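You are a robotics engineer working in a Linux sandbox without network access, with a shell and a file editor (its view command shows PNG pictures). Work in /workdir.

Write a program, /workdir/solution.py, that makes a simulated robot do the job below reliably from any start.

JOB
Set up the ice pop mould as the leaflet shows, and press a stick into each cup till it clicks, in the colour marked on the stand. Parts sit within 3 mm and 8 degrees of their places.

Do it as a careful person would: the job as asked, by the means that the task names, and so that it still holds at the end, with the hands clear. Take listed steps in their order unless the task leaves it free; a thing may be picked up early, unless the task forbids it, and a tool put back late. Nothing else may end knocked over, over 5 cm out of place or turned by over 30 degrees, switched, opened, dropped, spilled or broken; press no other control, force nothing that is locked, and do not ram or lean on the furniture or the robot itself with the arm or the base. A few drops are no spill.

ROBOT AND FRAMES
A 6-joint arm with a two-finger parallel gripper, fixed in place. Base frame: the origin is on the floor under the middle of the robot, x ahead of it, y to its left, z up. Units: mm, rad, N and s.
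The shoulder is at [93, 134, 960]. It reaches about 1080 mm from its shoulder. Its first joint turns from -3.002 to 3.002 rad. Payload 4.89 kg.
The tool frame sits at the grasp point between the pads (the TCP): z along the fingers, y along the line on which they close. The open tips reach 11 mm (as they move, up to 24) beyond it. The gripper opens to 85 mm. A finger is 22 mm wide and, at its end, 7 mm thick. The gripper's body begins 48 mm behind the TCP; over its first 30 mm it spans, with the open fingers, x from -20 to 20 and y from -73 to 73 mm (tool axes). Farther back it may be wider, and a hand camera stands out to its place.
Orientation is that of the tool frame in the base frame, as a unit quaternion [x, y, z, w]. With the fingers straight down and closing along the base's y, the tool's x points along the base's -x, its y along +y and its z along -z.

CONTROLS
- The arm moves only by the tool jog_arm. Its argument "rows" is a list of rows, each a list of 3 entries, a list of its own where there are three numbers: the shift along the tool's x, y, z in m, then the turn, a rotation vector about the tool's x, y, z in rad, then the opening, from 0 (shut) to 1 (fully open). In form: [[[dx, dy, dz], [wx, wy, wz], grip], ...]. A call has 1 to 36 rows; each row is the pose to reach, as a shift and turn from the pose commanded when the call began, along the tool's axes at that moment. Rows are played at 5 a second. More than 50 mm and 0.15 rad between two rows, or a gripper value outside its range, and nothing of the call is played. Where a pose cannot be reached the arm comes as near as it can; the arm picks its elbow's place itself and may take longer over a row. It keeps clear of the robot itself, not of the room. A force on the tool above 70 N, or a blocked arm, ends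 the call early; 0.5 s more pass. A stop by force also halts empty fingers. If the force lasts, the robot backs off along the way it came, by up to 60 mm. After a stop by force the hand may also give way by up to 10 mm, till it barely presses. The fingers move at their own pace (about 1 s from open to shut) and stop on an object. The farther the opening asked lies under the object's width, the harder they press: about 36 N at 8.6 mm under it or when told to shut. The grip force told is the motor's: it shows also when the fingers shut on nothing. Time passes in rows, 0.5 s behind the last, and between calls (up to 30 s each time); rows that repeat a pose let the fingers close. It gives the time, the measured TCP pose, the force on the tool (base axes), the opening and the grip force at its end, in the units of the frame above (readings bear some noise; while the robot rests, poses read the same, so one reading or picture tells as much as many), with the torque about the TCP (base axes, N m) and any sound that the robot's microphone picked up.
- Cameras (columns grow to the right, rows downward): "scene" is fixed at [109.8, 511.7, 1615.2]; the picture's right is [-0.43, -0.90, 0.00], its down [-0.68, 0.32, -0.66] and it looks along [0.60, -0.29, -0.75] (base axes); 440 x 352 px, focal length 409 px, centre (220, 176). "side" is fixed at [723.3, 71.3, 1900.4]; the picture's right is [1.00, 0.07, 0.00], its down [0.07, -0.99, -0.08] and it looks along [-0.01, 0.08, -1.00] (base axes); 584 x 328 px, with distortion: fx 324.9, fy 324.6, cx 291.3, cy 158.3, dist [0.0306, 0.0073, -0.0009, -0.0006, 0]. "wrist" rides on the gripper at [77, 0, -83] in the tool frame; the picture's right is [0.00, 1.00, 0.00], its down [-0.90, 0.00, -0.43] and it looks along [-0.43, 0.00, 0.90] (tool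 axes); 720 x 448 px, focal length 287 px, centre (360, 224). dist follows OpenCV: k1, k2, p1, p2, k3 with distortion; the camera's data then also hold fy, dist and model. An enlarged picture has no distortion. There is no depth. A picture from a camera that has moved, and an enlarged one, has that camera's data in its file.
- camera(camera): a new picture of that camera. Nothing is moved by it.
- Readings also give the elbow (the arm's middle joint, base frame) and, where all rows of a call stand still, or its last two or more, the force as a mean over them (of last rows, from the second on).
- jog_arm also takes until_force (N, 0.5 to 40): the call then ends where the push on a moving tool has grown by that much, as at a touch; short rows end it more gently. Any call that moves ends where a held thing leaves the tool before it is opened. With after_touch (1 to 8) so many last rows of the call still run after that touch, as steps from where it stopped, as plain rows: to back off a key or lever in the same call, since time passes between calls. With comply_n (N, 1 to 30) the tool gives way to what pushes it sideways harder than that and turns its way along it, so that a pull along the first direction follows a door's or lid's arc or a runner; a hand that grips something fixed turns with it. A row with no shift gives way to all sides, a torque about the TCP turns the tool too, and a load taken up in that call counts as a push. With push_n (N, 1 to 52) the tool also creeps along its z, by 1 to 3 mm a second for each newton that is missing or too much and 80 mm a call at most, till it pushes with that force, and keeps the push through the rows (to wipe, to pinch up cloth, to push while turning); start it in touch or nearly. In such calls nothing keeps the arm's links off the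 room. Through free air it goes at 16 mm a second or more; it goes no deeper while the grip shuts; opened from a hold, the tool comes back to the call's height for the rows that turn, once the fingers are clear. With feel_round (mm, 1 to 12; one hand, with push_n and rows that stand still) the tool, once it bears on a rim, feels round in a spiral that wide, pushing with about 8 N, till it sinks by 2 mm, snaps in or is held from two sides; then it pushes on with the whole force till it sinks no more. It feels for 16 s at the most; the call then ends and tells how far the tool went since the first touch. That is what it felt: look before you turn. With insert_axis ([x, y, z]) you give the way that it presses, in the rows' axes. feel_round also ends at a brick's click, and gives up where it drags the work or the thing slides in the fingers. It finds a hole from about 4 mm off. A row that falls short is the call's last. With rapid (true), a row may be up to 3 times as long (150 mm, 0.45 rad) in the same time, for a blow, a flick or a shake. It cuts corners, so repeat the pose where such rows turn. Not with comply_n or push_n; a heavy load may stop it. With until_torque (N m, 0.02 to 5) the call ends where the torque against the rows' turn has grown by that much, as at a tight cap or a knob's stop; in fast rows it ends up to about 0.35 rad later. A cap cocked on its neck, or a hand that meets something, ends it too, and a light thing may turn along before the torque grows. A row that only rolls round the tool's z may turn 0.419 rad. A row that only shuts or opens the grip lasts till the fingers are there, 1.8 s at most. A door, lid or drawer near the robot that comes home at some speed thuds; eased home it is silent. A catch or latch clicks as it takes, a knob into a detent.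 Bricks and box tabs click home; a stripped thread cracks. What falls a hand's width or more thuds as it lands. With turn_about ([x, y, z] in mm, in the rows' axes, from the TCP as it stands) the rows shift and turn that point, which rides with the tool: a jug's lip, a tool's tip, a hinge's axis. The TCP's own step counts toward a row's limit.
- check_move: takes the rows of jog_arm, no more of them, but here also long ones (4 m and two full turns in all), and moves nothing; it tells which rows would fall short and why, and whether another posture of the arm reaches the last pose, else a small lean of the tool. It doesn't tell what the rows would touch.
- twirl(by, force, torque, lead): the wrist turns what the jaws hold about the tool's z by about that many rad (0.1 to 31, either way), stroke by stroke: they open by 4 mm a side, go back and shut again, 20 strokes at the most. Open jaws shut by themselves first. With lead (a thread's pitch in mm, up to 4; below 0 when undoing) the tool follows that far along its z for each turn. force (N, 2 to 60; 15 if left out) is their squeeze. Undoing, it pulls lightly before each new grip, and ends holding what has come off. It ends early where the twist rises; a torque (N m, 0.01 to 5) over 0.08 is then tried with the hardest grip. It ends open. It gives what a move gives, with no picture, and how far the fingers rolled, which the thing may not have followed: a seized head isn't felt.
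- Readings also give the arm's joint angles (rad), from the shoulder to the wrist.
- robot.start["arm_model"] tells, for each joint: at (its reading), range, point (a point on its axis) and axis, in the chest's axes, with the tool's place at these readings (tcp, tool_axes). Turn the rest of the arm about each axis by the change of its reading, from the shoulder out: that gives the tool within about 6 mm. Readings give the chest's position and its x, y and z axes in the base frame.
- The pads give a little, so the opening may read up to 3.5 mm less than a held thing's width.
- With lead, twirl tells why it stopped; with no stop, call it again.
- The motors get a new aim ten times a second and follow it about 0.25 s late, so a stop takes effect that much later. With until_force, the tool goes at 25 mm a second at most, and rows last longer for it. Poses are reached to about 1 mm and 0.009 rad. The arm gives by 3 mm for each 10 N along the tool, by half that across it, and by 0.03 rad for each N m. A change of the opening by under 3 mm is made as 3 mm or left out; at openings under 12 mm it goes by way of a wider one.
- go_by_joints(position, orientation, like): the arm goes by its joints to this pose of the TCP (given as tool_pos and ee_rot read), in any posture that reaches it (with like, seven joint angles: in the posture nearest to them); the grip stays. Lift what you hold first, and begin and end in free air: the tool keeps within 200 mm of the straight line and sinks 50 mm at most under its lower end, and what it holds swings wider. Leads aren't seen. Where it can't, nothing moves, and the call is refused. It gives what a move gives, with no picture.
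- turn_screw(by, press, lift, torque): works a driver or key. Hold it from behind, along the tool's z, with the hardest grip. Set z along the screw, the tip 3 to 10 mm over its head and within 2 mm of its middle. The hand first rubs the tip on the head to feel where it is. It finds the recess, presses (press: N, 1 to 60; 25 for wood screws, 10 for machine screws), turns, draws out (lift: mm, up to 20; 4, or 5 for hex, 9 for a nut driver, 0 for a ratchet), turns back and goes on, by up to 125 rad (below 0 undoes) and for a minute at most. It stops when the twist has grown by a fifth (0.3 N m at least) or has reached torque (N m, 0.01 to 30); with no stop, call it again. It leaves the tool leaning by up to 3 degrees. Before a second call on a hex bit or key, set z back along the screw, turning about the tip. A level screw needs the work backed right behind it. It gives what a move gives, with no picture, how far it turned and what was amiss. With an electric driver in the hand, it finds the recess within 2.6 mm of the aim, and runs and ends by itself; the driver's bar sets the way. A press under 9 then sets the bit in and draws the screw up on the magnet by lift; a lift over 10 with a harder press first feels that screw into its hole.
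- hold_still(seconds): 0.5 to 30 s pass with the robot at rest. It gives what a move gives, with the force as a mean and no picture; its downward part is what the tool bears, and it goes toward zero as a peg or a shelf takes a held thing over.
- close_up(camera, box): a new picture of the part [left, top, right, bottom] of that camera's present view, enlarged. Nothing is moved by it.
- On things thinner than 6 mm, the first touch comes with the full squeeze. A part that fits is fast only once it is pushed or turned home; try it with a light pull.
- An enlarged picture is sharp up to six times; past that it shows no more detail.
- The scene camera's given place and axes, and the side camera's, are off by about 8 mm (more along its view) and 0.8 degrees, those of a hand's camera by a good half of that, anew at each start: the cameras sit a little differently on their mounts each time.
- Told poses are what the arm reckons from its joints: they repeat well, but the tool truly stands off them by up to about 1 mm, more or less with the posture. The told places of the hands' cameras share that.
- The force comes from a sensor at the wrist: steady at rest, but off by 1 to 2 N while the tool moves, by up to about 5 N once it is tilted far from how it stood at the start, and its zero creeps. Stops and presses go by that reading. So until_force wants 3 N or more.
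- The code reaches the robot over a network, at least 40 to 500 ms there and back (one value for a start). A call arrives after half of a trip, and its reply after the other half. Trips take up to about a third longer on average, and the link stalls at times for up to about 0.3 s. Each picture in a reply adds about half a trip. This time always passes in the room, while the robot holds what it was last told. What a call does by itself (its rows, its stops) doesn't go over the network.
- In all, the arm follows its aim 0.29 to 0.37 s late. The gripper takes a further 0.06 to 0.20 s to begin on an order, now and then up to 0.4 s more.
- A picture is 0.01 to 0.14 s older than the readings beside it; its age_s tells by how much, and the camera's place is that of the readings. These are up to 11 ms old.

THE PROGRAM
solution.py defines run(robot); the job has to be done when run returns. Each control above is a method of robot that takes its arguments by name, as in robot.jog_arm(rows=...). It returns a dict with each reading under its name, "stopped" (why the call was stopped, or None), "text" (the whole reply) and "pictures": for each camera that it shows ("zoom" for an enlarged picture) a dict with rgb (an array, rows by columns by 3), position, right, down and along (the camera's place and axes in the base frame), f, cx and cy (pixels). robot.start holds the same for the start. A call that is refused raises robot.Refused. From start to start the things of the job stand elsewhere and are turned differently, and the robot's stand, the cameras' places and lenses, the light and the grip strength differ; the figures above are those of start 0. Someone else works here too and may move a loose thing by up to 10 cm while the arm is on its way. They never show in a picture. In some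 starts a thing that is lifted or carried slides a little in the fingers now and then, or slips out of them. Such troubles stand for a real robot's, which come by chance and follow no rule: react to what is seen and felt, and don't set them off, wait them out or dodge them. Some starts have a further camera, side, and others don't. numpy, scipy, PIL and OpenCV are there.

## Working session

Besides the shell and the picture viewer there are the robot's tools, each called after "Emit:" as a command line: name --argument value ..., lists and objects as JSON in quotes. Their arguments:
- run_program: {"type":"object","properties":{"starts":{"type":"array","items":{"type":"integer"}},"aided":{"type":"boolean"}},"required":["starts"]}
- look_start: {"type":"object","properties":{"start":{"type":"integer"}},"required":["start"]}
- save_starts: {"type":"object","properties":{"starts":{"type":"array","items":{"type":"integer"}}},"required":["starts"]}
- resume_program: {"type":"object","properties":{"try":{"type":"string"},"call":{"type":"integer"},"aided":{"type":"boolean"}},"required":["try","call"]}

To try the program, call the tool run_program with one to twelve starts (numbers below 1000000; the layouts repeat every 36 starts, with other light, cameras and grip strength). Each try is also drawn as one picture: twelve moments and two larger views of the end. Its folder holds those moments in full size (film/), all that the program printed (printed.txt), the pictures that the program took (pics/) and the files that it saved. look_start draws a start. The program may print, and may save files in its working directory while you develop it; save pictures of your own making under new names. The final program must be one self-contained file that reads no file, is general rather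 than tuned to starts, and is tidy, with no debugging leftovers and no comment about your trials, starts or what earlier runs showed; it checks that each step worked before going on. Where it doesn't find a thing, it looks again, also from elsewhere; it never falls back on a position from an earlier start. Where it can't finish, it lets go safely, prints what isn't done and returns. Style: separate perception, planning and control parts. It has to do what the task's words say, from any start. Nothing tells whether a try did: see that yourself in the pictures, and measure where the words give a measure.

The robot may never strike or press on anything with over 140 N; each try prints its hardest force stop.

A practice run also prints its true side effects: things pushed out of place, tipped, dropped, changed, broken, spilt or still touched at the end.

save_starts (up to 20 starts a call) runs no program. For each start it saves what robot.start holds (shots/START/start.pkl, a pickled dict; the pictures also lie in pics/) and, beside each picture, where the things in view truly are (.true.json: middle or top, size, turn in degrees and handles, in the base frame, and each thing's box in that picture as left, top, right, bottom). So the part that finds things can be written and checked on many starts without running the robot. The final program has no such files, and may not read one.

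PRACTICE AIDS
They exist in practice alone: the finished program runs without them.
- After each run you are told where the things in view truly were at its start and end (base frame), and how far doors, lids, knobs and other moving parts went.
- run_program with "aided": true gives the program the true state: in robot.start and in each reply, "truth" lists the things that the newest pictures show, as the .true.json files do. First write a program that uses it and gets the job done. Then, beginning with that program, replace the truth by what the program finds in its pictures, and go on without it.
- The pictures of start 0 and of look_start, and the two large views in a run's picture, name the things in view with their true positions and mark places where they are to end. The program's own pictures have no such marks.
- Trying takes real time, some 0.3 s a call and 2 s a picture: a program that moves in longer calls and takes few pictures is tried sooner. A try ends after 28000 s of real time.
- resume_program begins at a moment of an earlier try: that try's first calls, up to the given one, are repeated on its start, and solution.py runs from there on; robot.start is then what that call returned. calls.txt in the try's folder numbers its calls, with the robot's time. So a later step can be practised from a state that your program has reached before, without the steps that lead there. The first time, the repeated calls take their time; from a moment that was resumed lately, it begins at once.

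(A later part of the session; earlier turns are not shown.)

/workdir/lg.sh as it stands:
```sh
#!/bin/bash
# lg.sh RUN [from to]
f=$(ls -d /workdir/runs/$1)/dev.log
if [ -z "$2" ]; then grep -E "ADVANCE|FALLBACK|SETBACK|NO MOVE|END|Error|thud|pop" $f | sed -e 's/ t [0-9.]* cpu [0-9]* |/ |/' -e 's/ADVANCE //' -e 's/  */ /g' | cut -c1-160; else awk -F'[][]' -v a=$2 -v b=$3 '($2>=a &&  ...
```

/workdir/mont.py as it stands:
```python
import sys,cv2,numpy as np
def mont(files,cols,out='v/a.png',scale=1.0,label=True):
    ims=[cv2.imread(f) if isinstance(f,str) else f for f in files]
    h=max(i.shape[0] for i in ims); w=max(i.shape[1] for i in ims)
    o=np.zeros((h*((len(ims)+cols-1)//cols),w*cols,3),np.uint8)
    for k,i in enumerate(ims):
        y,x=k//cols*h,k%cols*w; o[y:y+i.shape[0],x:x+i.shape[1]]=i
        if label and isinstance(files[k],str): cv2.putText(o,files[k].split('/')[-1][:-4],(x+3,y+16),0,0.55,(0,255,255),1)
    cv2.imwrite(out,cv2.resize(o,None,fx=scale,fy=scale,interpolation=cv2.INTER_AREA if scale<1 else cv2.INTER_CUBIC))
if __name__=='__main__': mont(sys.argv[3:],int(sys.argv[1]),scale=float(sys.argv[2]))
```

```bash
cd /workdir && cat src/d_find.py src/e_scene.py
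```

```text
# ======================================================================================
# Perception: finding the things
# ======================================================================================

SHAPES = dict(stand=STAND, rail=RAIL, cup=CUP, stick=STICK)
RAIL_STARTS = [shift(x, y, REST_TOP + RAIL_HALF[2]) for x, y in RAIL_RESTS]
STAND_START = shift(z=BOARD_TOP)
LEAST_EDGES = dict(stand=0.45, rail=0.5, cup=0.55, stick=0.45)    # share of an outline that has to be seen
VOXEL = 6.0
AREA = (-640, 640), (-230, 560)     # the part of the table that is searched, in x and y


def grid(*ranges, step):
    return np.stack(np.meshgrid(*[np.arange(low, high, step) for low, high in ranges], indexing="ij"), -1)


def board_scorer(views):
    """Scores poses of the board by its rack, and by the rails and the stand on it."""
    blue, wood, white = (Evidence(views, tint) for tint in ("blue", "wood", "white"))
    rails = np.vstack([apply(start, RAIL.probes) for start in RAIL_STARTS])
    beside = np.vstack([apply(start, RAIL.probes[:18:2] * (1.15, 1.7, 1)) for start in RAIL_STARTS])
    stand = apply(STAND_START, STAND.probes[::2])
    return lambda poses: (blue.score(poses, rails) - 0.5 * blue.score(poses, beside)
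                          + 0.5 * wood.score(poses, BOARD.probes) + 0.2 * white.score(poses, stand))


def locate_board(view):
    """The board's rough pose from one wide picture, or None. Each blue patch is tried as a rail."""
    _, _, sizes, centres = cv2.connectedComponentsWithStats((view.tints["blue"] > 0.5).astype(np.uint8))
    patches = [i for i in 1 + np.argsort(-sizes[1:, cv2.CC_STAT_AREA])[:10] if sizes[i, cv2.CC_STAT_AREA] > 25]
    turns = np.array([turn(yaw * Z) for yaw in rad(np.arange(0, 360, 5))])
    turns = np.concatenate([turns @ invert(start) @ shift(x) for start in RAIL_STARTS for x in (-50, 0, 50)])
    eye, rays = view.camera[:3, 3], view.rays(centres[patches]) @ view.camera[:3, :3].T
    seeds = [pose(eye + ray * (height - eye[2]) / ray[2]) @ turns
             for ray in rays[rays[:, 2] < -0.2] for height in np.arange(550, min(1000, eye[2] - 150), 30)]
    if not seeds:
        return None
    score = board_scorer([view])
    best = search(score, np.concatenate(seeds), (20, 20, 25, 0, 0, 0.06), rounds=8, kept=60, tried=900)
    seeds = [pose(share * (eye - best[:3, 3]) + x * best[:3, 0]) @ best
             for share in np.linspace(-0.1, 0.2, 31) for x in range(-60, 61, 15)]
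    best = search(score, np.array(seeds), (10, 10, 10, 0, 0, 0.03))
    return best if score(best[None])[0] > 0.4 else None


def table_colour(views):
    """The colour of the bare table round the board."""
    places = grid((-400, 400), (-150, 250), (0, 1), step=12.0).reshape(-1, 3)
    places = places[(places[:, 1] < BOARD_Y[0] - 25) | (places[:, 1] > BOARD_Y[1] + 35)]
    sights = [(view, *view.sight(places, view.depths(()))) for view in views]
    return np.median(np.vstack([sample(view.rgb, pixels[seen]) for view, pixels, seen in sights]), axis=0)


def calibrate(views):
    """Fits the board, the stand, the rails and the camera's mount. Returns the bodies that fit."""
    board_pose = search(board_scorer(views), np.eye(4)[None], (15, 15, 10, 0, 0, 0.04))
    board = Body("board", BOARD, board_pose, "wood")
    bodies = [board, Body("stand", STAND, board_pose @ STAND_START, "white")]
    bodies += [Body("rail", RAIL, board_pose @ start, "blue") for start in RAIL_STARTS]
    for view in views:
        seen_at = search(board_scorer([view]), board_pose[None], (6, 6, 0, 0, 0, 0), rounds=5, tried=150)
        view.slack = invert(view.told) @ board_pose @ invert(seen_at) @ view.told
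    for slack, reaches in ((8, (10, 9, 7, 5, 4, 3)), (1, (8, 6, 4, 3)), (0.3, (4, 4, 3, 3)), (0.3, (3, 2, 2, 1.5))):
        doubt = (0.05, 0.05, 0.05, 1e-4, 1e-4, 1e-4) if slack > 1 else (8, 8, 8, 1e-4, 1e-4, 0.05)
        quality = fit(views, dict.fromkeys(bodies, doubt), reaches=reaches, slack=slack)
    return [body for body in bodies if quality[body][0] > 0.4]


def label_of(stand):
    return Body("label", LABEL, stand.pose)


def read_label(views, stand, bodies):
    """The colour marked on the stand for each column of cups, or None where the bodies hide it."""
    patch = grid((-15, 16), (-64, -63), (LABEL_HEIGHT - 3, LABEL_HEIGHT + 4), step=3.0).reshape(-1, 3)
    places = apply(stand.pose, patch + np.outer(CUP_XS, X)[:, None])
    facing = [view for view in views if unit(apply(invert(stand.pose), view.camera[:3, 3]) + 64 * Y)[1] < -0.3]
    shares = []
    for tint in STICK_TINTS:
        agreement, count = Evidence(facing, tint, bodies).at(places)
        shares.append(agreement.sum(1) / np.maximum(count.sum(1), 8))
    return [STICK_TINTS[np.argmax(column)] if column.max() > 0.5 else None for column in np.array(shares).T]


def table_front(views):
    """The line of the table's front edge, from where the table's colour is seen."""
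    places = grid(*AREA, (0, 1), step=10.0)[:, :, 0]
    agreement, count = Evidence(views, "table").at(places)
    bare = ndimage.binary_opening((agreement > 1.5) & (agreement > 0.9 * count), np.ones((2, 2)))
    sides = ConvexHull(cv2.boxPoints(cv2.minAreaRect(places[bare, :2].astype(np.float32)))).equations
    return sides[np.argmin(sides[:, 1])]


def over_table(points, front):
    return points[..., :2] @ front[:2] + front[2] < -8


def seed_poses(kind, place, random, count=1500):
    """Poses in which a thing of this kind might have the given place near its middle."""
    turns = Rotation.random(count, random_state=random).as_matrix()
    level = np.arange(count) < (count if kind in ("rail", "stand") else count // 5)
    turns[level] = Rotation.from_rotvec(np.outer(random.uniform(0, 2 * np.pi, level.sum()), Z)).as_matrix()
    centre, spread = dict(stand=((0, 0, 20), (40, 30, 5)), rail=((0, 0, 0), (50, 8, 3)),
                          cup=((0, 0, 50), (4, 4, 16)), stick=((0, 0, 10), (3, 3, 9)))[kind]
    poses = np.tile(np.eye(4), (count, 1, 1))
    poses[:, :3, :3] = turns
    poses[:, :3, 3] = place - np.einsum("nij,nj->ni", turns, random.normal(centre, spread, (count, 3)))
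    return poses


def best_pose(evidence, kind, seeds):
    """The pose, near the seeds, at which the views best show the thing; it may not cut the table."""
    probes = SHAPES[kind].probes
    tilt = 0 if kind in ("rail", "stand") else 0.2

    def score(poses):
        sunk = np.maximum(-apply(poses, probes)[..., 2].min(1), 0)
        return evidence.score(poses, probes) - 0.03 * sunk

    return search(score, seeds, (4, 4, 5, tilt, tilt, 0.4 if kind == "stick" else 0.1))


def refine(views, body, others, doubt=FREE, reaches=(4, 3, 2, 1.5, 1, 1)):
    """Fits one body's edges, a stick from several turns about its axis. Returns the fit's quality."""
    rolls = rad([0, 45, 90, 135]) if body.kind == "stick" and doubt[5] > 0.1 else [0]
    starts = [body.pose]
    if body.kind == "cup":
        doubt = (*doubt[:5], 1e-4)
    if len(rolls) > 1 and rad(6) < tilt_of(body.pose) < rad(45):
        starts.append(pose(apply(body.pose, 15 * Z) - 15 * Z, axes_from(Z, body.pose[:3, 0])))
    trials = [body.at(start @ turn(roll * Z)) for start in starts for roll in rolls]
    results = [fit(views, {trial: doubt}, others, reaches)[trial] for trial in trials]
    best = max(range(len(trials)), key=lambda i: results[i][0])
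    body.pose = trials[best].pose
    return results[best]


def shown_share(evidence, body):
    """How much of what can be seen of the body has its colour, and how much can be seen."""
    agreement, count = evidence.at(apply(body.pose, body.shape.probes))
    return (agreement.sum() + 0.6) / (count.sum() + 1), count.mean()


def confirm(views, body, others, doubt=FREE, or_at=()):
    """Fits a body to the views where it is thought to be or, if it fits badly there, at other likely poses.
    Tells whether they show it. If not, it stays as it was."""
    evidence, best, to_beat = Evidence(views, body.tint, others), None, LEAST_EDGES[body.kind]
    for guess in itertools.chain([body.pose], or_at):
        trial = body.at(guess)
        edges, count = refine(views, trial, others, doubt)
        if edges > to_beat and count >= 12 and shown_share(evidence, trial)[0] > 1.1 - edges:
            best, to_beat = trial, edges + 0.05
        if to_beat > 0.83:
            break
    if best:
        body.pose = best.pose
    return best is not None


def nearby(views, body, others, normal=Z):
    """Poses to which a body may have slid or turned, in the plane with this normal."""
    plane = pose(body.middle, axes_from(normal, X))
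    local = invert(plane) @ body.pose
    slides = scatter(np.tile(plane, (600, 1, 1)), (8, 8, 1, 0.03, 0.03, 0.3), np.random.default_rng(0))
    found = best_pose(Evidence(views, body.tint, others), body.kind, slides @ local)
    yield pose(found[:3, 3], axes_from(found[:3, 2], body.pose[:3, 0]))
    yield from (plane @ pose(offset) @ local for offset in circle(7, count=6))


def is_missing(views, body, others):
    """Whether the views look well at the body's place and do not show its colour there."""
    share, sightings = shown_share(Evidence(views, body.tint, others), body)
    return sightings > 0.5 and share < 0.35


def find_parts(views, kind, tint, wanted, known, front):
    """Finds up to so many further things of one kind and colour, the plainest first."""
    places = grid(AREA[0], (AREA[1][0], 380), (2, 150), step=VOXEL)
    open_places = over_table(places, front)
    random, found = np.random.default_rng(1), []
    for _ in range(wanted + 8):
        if len(found) >= wanted:
            break
        alike = [body for body in known + found if body.tint == tint or body.kind == "label" and kind == "stick"]
        evidence = Evidence(views, tint, known + found, alike)
        agreement, count = evidence.at(places[open_places])
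        filled = np.zeros(open_places.shape, np.float32)
        filled[open_places] = ramp(agreement / np.maximum(count, 2), 0.55, 0.95) * ramp(count, -1, 4)
        open_places &= filled > 0
        blobs = ndimage.gaussian_filter(filled, 1.0)
        if kind == "cup":
            blobs = ndimage.gaussian_filter(filled, 1.5) - 1.3 * ndimage.gaussian_filter(filled, 5.0)
        if blobs.max() < 0.15:
            break
        peak = places[np.unravel_index(np.argmax(blobs), blobs.shape)]
        body = Body(kind, SHAPES[kind], best_pose(evidence, kind, seed_poses(kind, peak, random)), tint)
        edges, _ = refine(views, body, known + found)
        share, sightings = shown_share(evidence, body)
        if edges > LEAST_EDGES[kind] and share > 0.75 and sightings > 0.7:
            found.append(body)
        else:
            open_places &= np.linalg.norm(places - peak, axis=-1) > 35
    return found


class Heap:
    """Things of unknown shape, kept as the distance to them from each point of a grid."""
    STEP = 10.0

    def __init__(self, places, filled):
        self.origin, self.points = places[0, 0, 0], places[filled]
        self.distances = ndimage.distance_transform_edt(~filled) * self.STEP - self.STEP / 2
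        self.low, self.high = self.points.min(0) - self.STEP / 2, self.points.max(0) + self.STEP / 2
        self.points = np.array([self.low, self.high])

    def gap(self, points):
        cells = ((points - self.origin) / self.STEP).T
        return ndimage.map_coordinates(self.distances, cells, order=1, mode="nearest")


def find_clutter(views, known, front):
    """Whatever else stands on the table, up to the height at which some view sees past it."""
    places = grid(*AREA, (5, 340), step=Heap.STEP)
    evidence = Evidence(views, "table", known, blank=known)
    agreement, count = evidence.at(places)
    covered = over_table(places[:, :, 0], front) & (count[:, :, 0] > 0) & (agreement[:, :, 0] < 0.3)
    patches, count = ndimage.label(ndimage.binary_opening(covered, np.ones((3, 3))))
    levels = places.shape[2]
    heights = np.logical_and.accumulate(agreement < 0.5, axis=2).sum(2) * (patches > 0)
    for patch in (patches == number + 1 for number in range(count)):
        measured = heights[patch][heights[patch] < levels]
        low = len(measured) > 0.6 * patch.sum()
        heights[patch] = np.minimum(heights[patch], np.percentile(measured, 80)) if low else levels
    filled = np.arange(levels) < heights[..., None]
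    return [Body("clutter", Shape(plain=[Heap(places, filled)]), np.eye(4))] if filled.any() else []


# ======================================================================================
# Perception: the scene as a whole
# ======================================================================================

PARTS = [("rail", "blue", 2)] + [("stick", tint, 2) for tint in STICK_TINTS] + [("cup", "white", 6)]
NEAR_LEVEL = np.array([4, 4, 1.5, 0.002, 0.002, 0.04])


def levelled(T, height):
    return pose((*T[:2, 3], height), turn(yaw_of(T) * Z)[:3, :3])


class Scene:
    """What is known to be on the table, and how far the mould is built."""

    def __init__(self, seats, board, stand, rails, front):
        self.seats, self.board, self.stand, self.front = seats, board, stand, front
        self.loose, self.clutter = list(rails), []
        self.marks = [None] * len(CUP_XS)

    @property
    def seated(self):
        return [seat.part for seat in self.seats if seat.part]

    def things(self, *without):
        bodies = [self.board, self.stand, label_of(self.stand)] + self.seated + self.loose
        return [body for body in bodies if body not in without]

    def obstacles(self, *without):
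        return self.things(*without) + self.clutter

    def put_in(self, part, seat):
        self.loose.remove(part)
        seat.part, part.pose = part, self.stand.pose @ seat.place

    def refit_board(self, views):
        self.board.pose = levelled(self.board.pose, 0)
        fit(views, {self.board: FLAT}, self.things(self.board))

    def refit_mould(self, views):
        """Fits the stand together with all that is seated in it; tells whether it was seen there."""
        before, members = self.stand.pose, [self.stand] + self.seated
        self._put_stand(levelled(before, BOARD_TOP))
        quality = fit(views, {self.stand: NEAR_LEVEL}, self.things(*members), riders=self.seated).values()
        seen = sum(share * count for share, count in quality) > 0.45 * max(sum(count for _, count in quality), 30)
        if not seen:
            self._put_stand(before)
        return seen

    def follow_mould(self, view):
        """Checks the mould in a view past a held part. So little of it shows there that a small shift
        is only half believed, and not at all before it holds a cup."""
        before = self.stand.pose
        seen = self.refit_mould([view])
        step = step_between(before, self.stand.pose)
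        if np.linalg.norm(step[:2]) < 4 and abs(step[5]) < rad(2):
            self._put_stand(before @ nudge(step * 0.5 * any(part.kind == "cup" for part in self.seated)))
        return seen

    def _put_stand(self, new_pose):
        self.stand.pose = new_pose
        for seat in self.seats:
            if seat.part:
                seat.part.pose = new_pose @ seat.place

    def _find_stand(self, views):
        for stand in find_parts(views, "stand", "white", 1, [self.board], self.front):
            self._put_stand(stand.pose @ turn(np.pi * Z * (stand.pose[0, 0] < 0)))

    def _taken(self, seat):
        return seat.part or any(seat.harbours(part, self.stand) for part in self.loose)

    def _check(self, views, seat):
        """Counts a seat as empty again if its part is gone or does not sit right."""
        others, trial = self.things(seat.part), seat.part.at(seat.part.pose)
        if confirm(views, trial, others):
            if not seat.fits(trial, self.stand):
                self.loose.append(trial)
                seat.part = None
        elif is_missing(views, trial, others):
            seat.part = None

    def update(self, views):
        """Brings all that is known up to date from a set of overviews."""
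        self.refit_board(views)
        if not self.refit_mould(views):
            self._find_stand(views)
            self.refit_mould(views)
        for seat in reversed(self.seats):
            if seat.part and not any(seat in other.supports and self._taken(other) for other in self.seats):
                self._check(views, seat)
        self.loose = [part for part in self.loose if confirm(views, part, self.things(part))]
        for kind, tint, number in PARTS:
            wanted = number - sum(part.tint == tint for part in self.seated + self.loose)
            self.loose += find_parts(views, kind, tint, wanted, self.things(), self.front)
        seen = read_label(views, self.stand, self.seated + self.loose)
        self.marks = [old or new for old, new in zip(self.marks, seen)]
        self.clutter = find_clutter(views, self.things(), self.front)
```

```bash
cd /workdir && ./lg.sh 023_start5 32 122; grep -A14 "SURVEY" runs/023_start5/dev.log | grep -E "SURVEY|cup|rail" | head -40 | cut -c1-140
```

```text
[32] ADVANCE front rail cpu 37 | rail blue [225.1 101.6 26.5] yaw -0.0 tilt 0.1 head -125 -> ToSeat cost 3.3+2.7 w 44/58 slant 4 lean 4/0
[33] jog 3 {} [ -2. 29.5 190.2] F [-0.1 -0.2 -0.6] op 57.7 ff 0.1 
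[35] confirm True rail blue [224.3 102. 26.7] yaw -0.0 tilt 0.2 head 139 moved [-0.7 0.4 0.3 -0.3 -0.1 -0. ] edges 0.94/224 share 0.98/0.91
[37] jog 6 { 5.0} [223.6 102.8 43.8] F [ 0.2 0.2 -0.1] op 57.7 ff 0.1 
[38] jog 3 {} [223.8 102.8 44.1] F [-0.1 0.2 -0.1] op 44.4 ff 43.8 
[39] jog 7 { 10.0} [224.1 102.8 83.9] F [-0.1 -0.1 -1.1] op 44.4 ff 43.5 
[40] confirm True rail blue [223.3 102.1 66.6] yaw -0.1 tilt 2.5 head 92 moved [-0.3 0.5 0.6 1.4 -0.1 0.1] edges 0.94/163 share 0.98/0.82
[42] confirm True rail blue [ -0.1 -31.1 114. ] yaw -0.0 tilt 1.2 head -102 moved [ 0.1 0. -0.2 0.8 -0.1 0.1] edges 0.94/164 share 0.98/0.82
[42] mould True [-2.1 -1.2 8.8] yaw 1.37
[42] follow [-0. 0.2 8.8]
[42] hover: tool [ 0.4 -31.8 105.6] part [ 0.1 -31.9 87.7] lean 2 grip [ 0.2 0.5 17.9] slant 2.3 off [-0.2 -0.5 0.2 1.1 0.2 -0.1]
[44] jog 8 { 5.0} [ 1. -31.6 122.8] F [-1.1 -0. 0.3] op 44.4 ff 43.4 stopped in row 5: force
[45] jog 5 {'push_n': 8, 'feel_round': 5, 'insert_axis': [-0.007020669503578288, 0.041370905079637484, 0.999119191294316]} [ 0.5 -31. 114.7] F [ 0.4 -0.3 -0.2] op 44.4 ff
[48] confirm True rail blue [ 0.2 -32. 114. ] yaw -0.0 tilt 1.8 head -11 moved [-0.1 -0. 0.1 0.1 1.6 -0.3] edges 0.94/164 share 0.98/0.77
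[48] mould True [-1.5 -1.3 8.9] yaw 1.40
[48] follow [-0. 0.2 8.8]
[48] hover: tool [ -0.1 -31.7 105.5] part [ 0.1 -31.9 87.7] lean 3 grip [ 0.3 0.5 17.8] slant 2.8 off [ 0.7 0.1 0.3 0.2 -1.7 -0. ]
[50] jog 8 { 5.0} [ -0.4 -31.3 121.7] F [ 0.4 0.6 -0.9] op 44.4 ff 43.6 stopped in row 5: force
[51] jog 5 {'push_n': 8, 'feel_round': 5, 'insert_axis': [0.024950292558702753, 0.04167087597304133, 0.9988198140790306]} [ -1.1 -30.8 115. ] F [ 0.5 -0.6 0.5] op 44.1 ff
[54] confirm True rail blue [ 0.4 -31.3 113.5] yaw -0.4 tilt 4.5 head 12 moved [ 0.1 0. 0.1 -0.9 4.3 -0.4] edges 0.94/186 share 0.98/0.86
[54] mould True [-1.6 -1.2 9. ] yaw 1.60
[54] follow [-0. 0.2 8.8]
[56] confirm True rail blue [ -0.7 -32. 114.1] yaw 0.0 tilt 0.3 head 64 moved [-0. -0. 0. -0.4 0. -0. ] edges 0.95/185 share 0.98/0.86
[56] mould True [-2. -1.7 9. ] yaw 1.56
[56] follow [-0. 0.2 8.8]
[56] hover: tool [ -1.5 -32.2 105.3] part [ 0.1 -31.9 87.7] lean 6 grip [ 0.1 0.5 17.7] slant 5.8 off [-0.6 -0. 0.5 -0.4 -0.1 -0. ]
[58] jog 8 { 5.0} [ -1.5 -31.3 122.3] F [-0.6 -0. 0.6] op 44.1 ff 42.9 stopped in row 5: force
[59] jog 5 {'push_n': 8, 'feel_round': 5, 'insert_axis': [0.09999722879707636, 0.018430076598536984, 0.9948170115702045]} [ -0.9 -31. 114.6] F [-0.1 -0.4 0.3] op 44.1 ff 
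[62] confirm True rail blue [ -0.2 -31.2 114.1] yaw 0.0 tilt 0.8 head 24 moved [ 0. 0. 0. -0.4 0.7 0. ] edges 0.94/187 share 0.98/0.86
[62] mould True [-2. -1.4 8.9] yaw 1.48
[62] follow [-0. 0.2 8.8]
[62] hover: tool [ -1.8 -32.3 105.3] part [ 0.1 -31.9 87.7] lean 6 grip [ 0.1 0.5 17.7] slant 6.4 off [-0. -0.9 0.4 -0.4 -0.7 -0. ]
[64] jog 8 { 5.0} [ -1.5 -32.5 122.3] F [-0.4 0.4 0.2] op 44.1 ff 43.0 stopped in row 5: force
[65] jog 5 {'push_n': 8, 'feel_round': 5, 'insert_axis': [0.11097668664163643, 0.010726900005984277, 0.9937651174388747]} [ -3.5 -33.5 105.7] F [ 0. -0.3 0.1] op 44.1 ff 
[66] jog 3 {} [ -3.4 -33.5 105.7] F [ 0.6 -0.4 0.4] op 52.8 ff 0.1 
[67] jog 8 { 10.0} [ -9.8 -32.3 154.7] F [ 0.5 -0.6 -0.8] op 52.8 ff 0.1 
[68] confirm True rail blue [ -1.6 -33.2 88.3] yaw 1.6 tilt 0.3 head -178 moved [-0.3 -0.1 0.2 -0.2 0.8 0. ] edges 0.96/211 share 0.98/0.91
[68] SEATED front rail
[69] ADVANCE back left cup cpu 42 | cup white [ 15.9 105.3 9.6] yaw 145.6 tilt 0.3 head 131 -> ToSeat cost 0.4+2.0 w 39/54 slant 0 lean 0/0
[70] jog 3 {} [ -9.9 -32.7 189.9] F [ 0.1 -0.4 -0.4] op 52.8 ff 0.0 
[72] confirm True cup white [ 15. 105.1 10.2] yaw 145.6 tilt 0.3 head -149 moved [ 0.6 0.7 0.6 -0.4 -0.1 -0. ] edges 0.91/147 share 0.82/1.00
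[74] jog 6 { 5.0} [ 15.3 105.6 104. ] F [ 0.1 -0.3 -0.1] op 52.8 ff 0.0 
[75] jog 3 {} [ 15.4 105.5 104.4] F [ 0.3 -0.1 0.1] op 38.9 ff 20.4 
[76] jog 7 { 10.0} [ 15.1 105.2 144.7] F [ 0. -0.3 -0.7] op 38.9 ff 19.8 
[77] confirm True cup white [ 14.9 104.9 50.2] yaw 145.5 tilt 0.6 head 175 moved [ 0.2 0.6 -0.6 0. 0.3 -0. ] edges 0.95/142 share 0.96/1.00
[79] confirm True cup white [-56.1 32.3 108.5] yaw 150.1 tilt 0.1 head -67 moved [-0.1 0.3 0.1 0.1 0. 0. ] edges 0.94/142 share 0.95/1.00
[79] mould True [-1.8 -2.2 10. ] yaw 1.46
[79] follow [-0. 0.2 8.8]
[79] hover: tool [-55.1 32.3 120.5] part [-56. 32.1 25.9] lean 0 grip [ 0.3 0.4 94.7] slant 0.3 off [ 0.2 -0. 0.7 0. -0. 0.1]
[81] jog 19 { 5.0} [-54.7 31.7 185.1] F [-0. 0.1 0.5] op 38.9 ff 20.4 stopped in row 7: force
[84] confirm True cup white [-56.3 31.9 108.2] yaw 150.1 tilt 0.3 head 6 moved [ 0.2 0.4 0.2 0.2 -0.2 -0. ] edges 0.93/141 share 0.95/1.00
[84] mould True [-1.8 -2.2 10.1] yaw 1.46
[84] follow [-0. 0.2 8.8]
[84] hover: tool [-55.2 32.3 120.3] part [-56. 32.1 25.9] lean 0 grip [ 0.6 0.8 94.5] slant 0.1 off [ 0.1 0.2 0.3 0.3 -0.2 0. ]
[86] jog 19 { 5.0} [-54.9 32.8 185. ] F [ 0.1 -0.6 0. ] op 38.9 ff 20.3 stopped in row 7: force
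[89] confirm True cup white [-56.5 31.8 107.9] yaw 150.1 tilt 0.4 head 59 moved [ 0. 0.8 0.1 0.6 -0. -0. ] edges 0.93/141 share 0.95/1.00
[89] mould True [-1.9 -2.2 10.1] yaw 1.42
[89] follow [-0. 0.2 8.8]
[89] hover: tool [-55.3 32.1 120.3] part [-56. 32.1 25.9] lean 1 grip [ 1.3 1. 94.4] slant 0.6 off [ 0.4 -0.3 0. 0.1 -0.5 0. ]
[91] jog 19 { 5.0} [-55.4 31.1 135.5] F [-0.6 -0.5 -0.7] op 38.9 ff 20.4 stopped in row 17: force
[94] confirm True cup white [-57.1 28.4 108.1] yaw 150.2 tilt 3.2 head 75 moved [-1.2 4.1 0.1 3.2 1. -0. ] edges 0.95/142 share 0.93/1.00
[94] mould True [-1.5 -1.7 10.1] yaw 1.22
[94] follow [-0. 0.2 8.8]
[96] confirm True cup white [-55.8 32. 108. ] yaw 150.2 tilt 0.1 head -30 moved [-0. 0.2 0. 0.1 0. 0. ] edges 0.95/143 share 0.93/1.00
[96] mould True [-1.7 -1.9 10.2] yaw 1.24
[96] follow [-0. 0.2 8.8]
[96] hover: tool [-55.6 31. 120.2] part [-56. 32.1 25.9] lean 4 grip [ 5.8 0.9 94.2] slant 4.0 off [ 0.1 0.3 0.1 0.1 -0.1 0.1]
[98] jog 19 { 5.0} [-56.6 30.1 126.1] F [-0.4 -0.8 -0.9] op 38.9 ff 20.0 stopped in row 19: force
[99] SETBACK the cup does not go into its place
[101] confirm True cup white [-435.1 -99.7 41.4] yaw -150.0 tilt 5.6 head 136 moved [-2.2 6.8 0.3 5.2 1.7 -0. ] edges 0.92/145 share 0.99/1.00
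[103] confirm True cup white [-439.7 -94.6 41.5] yaw -150.1 tilt 0.0 head -1 moved [-0.1 0.3 0.2 0. 0. 0. ] edges 0.92/144 share 0.99/1.00
[103] hover: tool [-437.8 -96.2 94. ] part [-440. -95. -0.1] lean 9 grip [13.1 0.4 93.2] slant 9.5 off [ 0.3 0.5 1.5 0. 0. -0.1]
[105] jog 11 { 5.0} [-437.9 -96.6 94.5] F [-0.4 -0.4 0.5] op 38.9 ff 19.9 stopped in row 11: force
[106] jog 3 {} [-437.9 -96.6 94.5] F [-0.1 -0.4 -0.2] op 48.1 ff 0.0 
[107] jog 8 { 10.0} [-432.1 -102.6 144.2] F [-0.6 -0.6 -0.5] op 48.1 ff 0.0 
[108] confirm True cup white [-440. -95.3 0.8] yaw -150.0 tilt 0.3 head -98 moved [ 0.1 0.3 -1. -0.2 0.2 0. ] edges 0.87/158 share 0.96/1.00
[122] mould True [-1. -1.5 9.5] yaw 1.51
[122] confirm False cup white [-440. -95.3 0.8] yaw -150.0 tilt 0.3 head -98 moved [0. 0. 0. 0. 0. 0.] edges 1.00/8 share 0.86/3.00
[122] SURVEY 6 views; marks ['red', 'yellow', 'green'] seated 2 loose 9 board [0. 0.2] yaw -0.0
[122] ADVANCE back left cup cpu 59 | cup white [-271.6 -32.8 9.4] yaw 102.7 tilt 0.2 head 128 -> ToSeat cost 0.4+2.0 w 39/54 slant 0 lean 0/0
[15] SURVEY 6 views; marks ['red', 'yellow', 'green'] seated 0 loose 12 board [ 0. -0.] yaw 0.0
[15]       rail blue [-225.8  101.4   26. ] yaw 0.1 tilt 0.2 head 89
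[15]       rail blue [225.1 101.6  26.5] yaw -0.0 tilt 0.1 head -125
[15]       cup white [-145.3 -142.2    0.6] yaw 109.3 tilt 0.2 head 69
[15]       cup white [-271.1  -33.4    9.8] yaw 102.7 tilt 0.7 head 119
[15]       cup white [ 15.9 105.3   9.6] yaw 145.6 tilt 0.3 head 131
[15]       cup white [-378.4   56.5    1.4] yaw 150.4 tilt 0.4 head 89
[15] ADVANCE back rail t 35.8 cpu 32 | rail blue [-225.8  101.4   26. ] yaw 0.1 tilt 0.2 head 89 -> ToSeat  cost 0.4+0.5 w 44/58 slant 0 lea
[122] SURVEY 6 views; marks ['red', 'yellow', 'green'] seated 2 loose 9 board [0.  0.2] yaw -0.0
[122]       cup white [-145.2 -142.1    0.5] yaw 109.3 tilt 0.4 head 126
[122]       cup white [-271.6  -32.8    9.4] yaw 102.7 tilt 0.2 head 128
[122]       cup white [-378.2   56.6    1.2] yaw 150.4 tilt 0.3 head 106
[122] ADVANCE back left cup t 277.2 cpu 59 | cup white [-271.6  -32.8    9.4] yaw 102.7 tilt 0.2 head 128 -> ToSeat  cost 0.4+2.0 w 39/54 sl
[125]    confirm True cup white [-271.9  -32.3    9.5] yaw 102.7 tilt 0.2 head 109 moved [0.6 0.2 0.1 0.1 0.  0. ] edges 0.81/149 share 0.81
[181] SURVEY 5 views; marks ['red', 'yellow', 'green'] seated 5 loose 6 board [0.2 0.1] yaw -0.1
[194] SURVEY 6 views; marks ['red', 'yellow', 'green'] seated 5 loose 8 board [-0.1  0.3] yaw -0.0
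[194]       cup white [-409.   -38.5   -0.2] yaw -59.8 tilt 0.4 head 105
[194]       cup white [-310.7   24.5    9.3] yaw 86.0 tilt 0.6 head 110
[194] ADVANCE front left cup t 445.3 cpu 89 | cup white [-310.7   24.5    9.3] yaw 86.0 tilt 0.6 head 110 -> ToSeat  cost 0.4+2.0 w 39/54 sl
[197]    confirm True cup white [-311.    25.6    9.7] yaw 86.0 tilt 0.2 head 120 moved [ 1.1  0.3  0.5  0.1 -0.3  0. ] edges 0.80/149 share
[237] SURVEY 5 views; marks ['red', 'yellow', 'green'] seated 7 loose 6 board [0.1 0.1] yaw -0.0
[250] SURVEY 6 views; marks ['red', 'yellow', 'green'] seated 7 loose 6 board [-0.   0.1] yaw -0.0
[263] SURVEY 6 views; marks ['red', 'yellow', 'green'] seated 7 loose 6 board [0.1 0.3] yaw -0.0
[362] SURVEY 5 views; marks ['red', 'yellow', 'green'] seated 10 loose 3 board [ 0. -0.] yaw -0.0
[379] SURVEY 6 views; marks ['red', 'yellow', 'green'] seated 10 loose 3 board [0.  0.2] yaw -0.0
[472] SURVEY 6 views; marks ['red', 'yellow', 'green'] seated 12 loose 1 board [-0.   0.2] yaw -0.0
```

View /workdir/runs/023_start5/film.png

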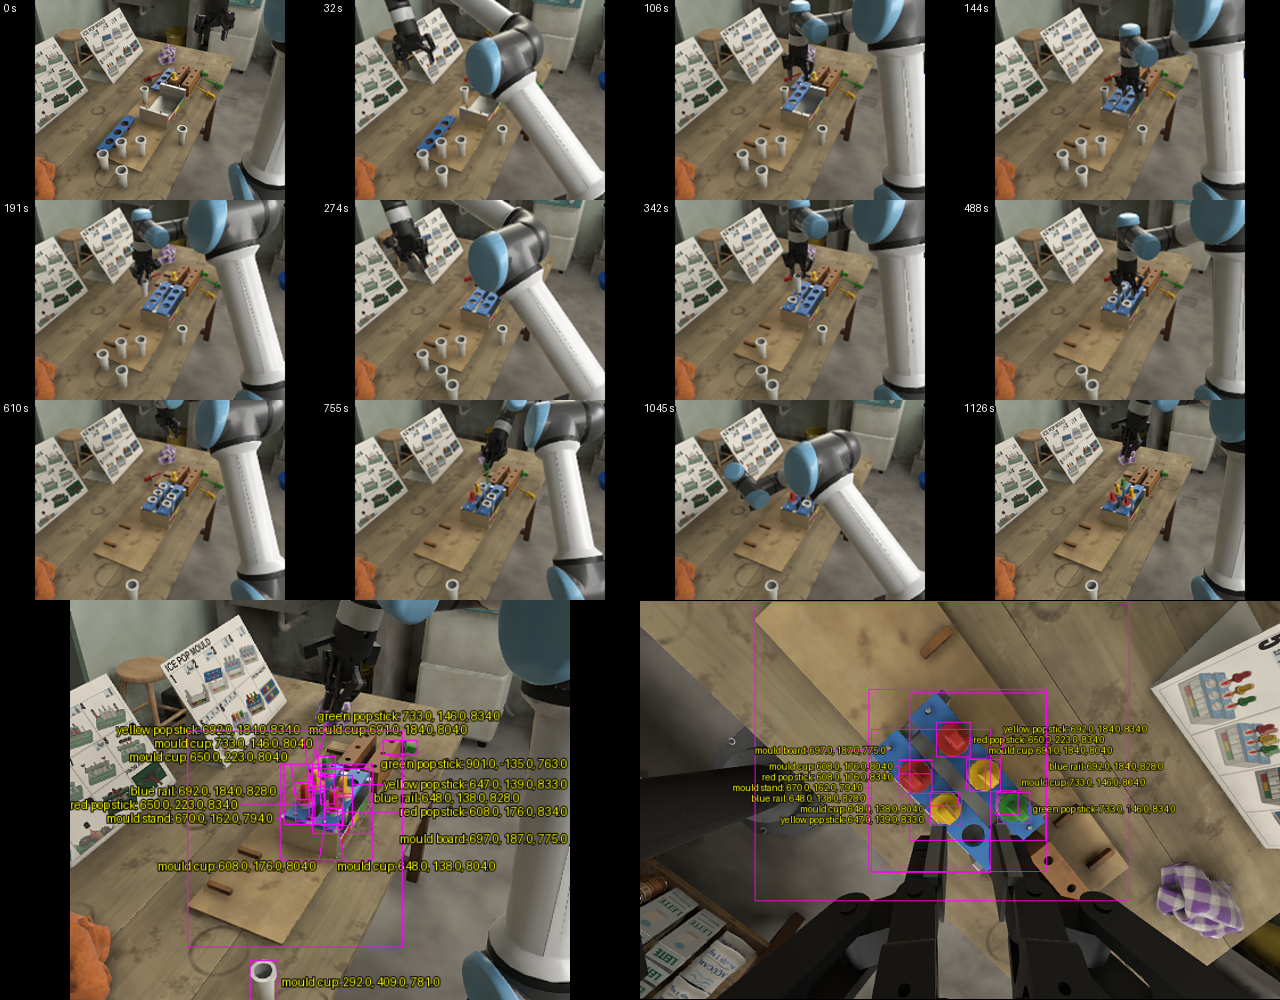

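```bash
cd /workdir && ./lg.sh 023_start5 15 31; cat rl.py; cat tl.py | head -40
```

```text
[15] reframe [ -1. -10. -3.1 0. 0. -0. ]
[15] mould True [-0. 0.2 8.8] yaw 0.09
[15] SURVEY 6 views; marks ['red', 'yellow', 'green'] seated 0 loose 12 board [ 0. -0.] yaw 0.0
[15] ADVANCE back rail cpu 32 | rail blue [-225.8 101.4 26. ] yaw 0.1 tilt 0.2 head 89 -> ToSeat cost 0.4+0.5 w 44/58 slant 0 lean 0/0
[16] jog 3 {} [ 3. -16. 321.7] F [ 0. -0.1 -1.6] op 58.3 ff 0.0 
[18] confirm True rail blue [-226.1 101.7 26.7] yaw -0.0 tilt 0.2 head -105 moved [-0.3 0.3 0.7 0.4 -0.1 -0.2] edges 0.95/224 share 0.98/0.91
[20] jog 6 { 5.0} [-225.2 101.9 39.6] F [-0.1 -0. 0. ] op 58.3 ff 0.0 
[21] jog 3 {} [-225.2 101.9 39.7] F [ 0.2 -0.6 0.5] op 44.1 ff 42.9 
[22] jog 7 { 10.0} [-225.6 101.7 79.2] F [ 0.1 -0.4 -1.2] op 44.1 ff 44.1 
[23] confirm True rail blue [-226.1 102.1 66.1] yaw -0.2 tilt 0.3 head 120 moved [-0.4 0.5 -0.1 -0. -0.3 0.1] edges 0.94/160 share 0.97/0.77
[25] confirm True rail blue [ 0.1 31.7 113.9] yaw 0.2 tilt 0.1 head -155 moved [ 0. 0. -0.1 0.1 -0.1 -0. ] edges 0.90/160 share 0.98/0.77
[25] mould True [-1.4 -0.2 9.7] yaw -0.18
[25] follow [-0. 0.2 8.8]
[25] hover: tool [ 0.5 31.5 101.4] part [-0. 32.1 87.8] lean 0 grip [ 0.4 0.5 13.5] slant 0.5 off [ 0.1 0.3 0.1 -0. 0.1 0.1]
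[27] jog 8 { 5.0} [ 0.4 32.1 116.9] F [-0.1 0.4 -1.2] op 44.1 ff 43.6 stopped in row 5: force
[28] jog 5 {'push_n': 8, 'feel_round': 5, 'insert_axis': [-0.00918696049861606, -0.0023301129265634376, 0.999955084156554]} [ -2.2 29.3 101.6] F [-0.2 -0.1 1.4] op 44.1 f
[29] jog 3 {} [ -2. 29.5 101.7] F [ 0.4 0.1 -0.6] op 53.6 ff 0.0 
[30] jog 8 { 10.0} [ -2.2 29.2 151.8] F [-0.1 -0.3 -0.6] op 53.6 ff 0.1 
[31] confirm True rail blue [-2.8 30.1 88.5] yaw 1.4 tilt 0.4 head -178 moved [-0.1 0.1 0.4 -0.6 -0.1 -1. ] edges 0.94/212 share 0.98/0.91
[31] SEATED back rail
# load recorded runs
exec(open('/workdir/tl.py').read())
_d=open('/workdir/dev.py').read(); exec(_d[_d.index('def _bodies'):_d.index('class Recorder')])
class FakeRobot:
    Refused=Exception
    def __init__(s,start): s.start=start
_R={}
def rec(run):
    run=glob.glob('/workdir/runs/%03d_*'%run)[0] if isinstance(run,int) else (run if '/' in run else '/workdir/runs/'+run)
    if run not in _R: _R[run]=pickle.load(open(run+'/rec.pkl','rb'))
    return _R[run]
def job_at(run,n):
    R=rec(run); job=Job(FakeRobot(R['start'])); e=[r for r in R['rec'] if r['n']==n]
    st=e[0]['state'] if e and e[0]['state'] else R['states'].get(n) or R['final']
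    load_state(job,st); return job
def view_at(run,n,job=None):
    R=rec(run); job=job or job_at(run,n); e=[r for r in R['rec'] if r['n']==n][0]; prev=[r for r in R['rec'] if r['n']<n and 'opening' in r['reply']]
    p=dict(e['reply']['pictures']['wrist']); p['rgb']=cv2.imdecode(p['rgb'],1)
    v=View(p,job.space.frame,job.arm.lens,prev[-1]['reply']['opening'] if prev else 85); v.truth=e['reply'].get('truth'); return v
def truth(v,job,name):
    F=invert(job.space.frame)
    return [(t['name'],apply(F,t['centre']).round(1),t['yaw'],t['tilt']) for t in v.truth or [] if name in t['name']]
def bright(im,g=0.7): return (255*(im/255.)**g).astype('u1')
# offline test helpers
import pickle,glob,sys,time,os
for _f in sorted(glob.glob('/workdir/src/*.py')): exec(compile(open(_f).read(),_f,'exec'))
np.set_printoptions(precision=2,suppress=True,linewidth=200)
from mont import mont
import lay
DEG=np.array([1,1,1,57.3,57.3,57.3])
def draw(view,bodies,scale=2,crop=None,others=()):
    im=cv2.resize(view.rgb[...,::-1],None,fx=scale,fy=scale,interpolation=cv2.INTER_CUBIC)
    for b in bodies:
        if not len(b.shape.edges) or b.tint is None: continue
        m=match_edges(view,b,view.depths([o for o in list(bodies)+list(others) if o is not b]),1)
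        if m is None: continue
        for a,f in zip(view.project(apply(b.pose,m.points))[0],m.found):
            cv2.circle(im,tuple(((a*scale-0.5)*8).astype(int)),8,(255,255,0) if f>0.5 else (255,0,255),-1,cv2.LINE_AA,3)
    if crop is not None:
        c=(view.project(crop[0])[0]*scale).astype(int); h=int(crop[1]*scale)
        im=cv2.copyMakeBorder(im,h,h,h,h,cv2.BORDER_CONSTANT); c=np.clip(c,0,view.size*scale); im=im[c[1]:c[1]+2*h,c[0]:c[0]+2*h]
    return im
def show(b): return '%s %s %s yaw %.0f tilt %.1f head %.0f'%(b.kind,b.tint,b.pose[:3,3].round(1),np.degrees(yaw_of(b.pose)),np.degrees(tilt_of(b.pose)),np.degrees(np.arctan2(b.pose[1,2],b.pose[0,2])))
SURVEYS={int(r.split('start')[1]):r for r in sorted(glob.glob('/workdir/runs/00[89]_*'))}
VERB=False
def DEBUG(*a):
    if VERB: print('   ',*[round(float(x),2) if isinstance(x,(float,np.floating)) else x for x in a])
EXTRA=0
```

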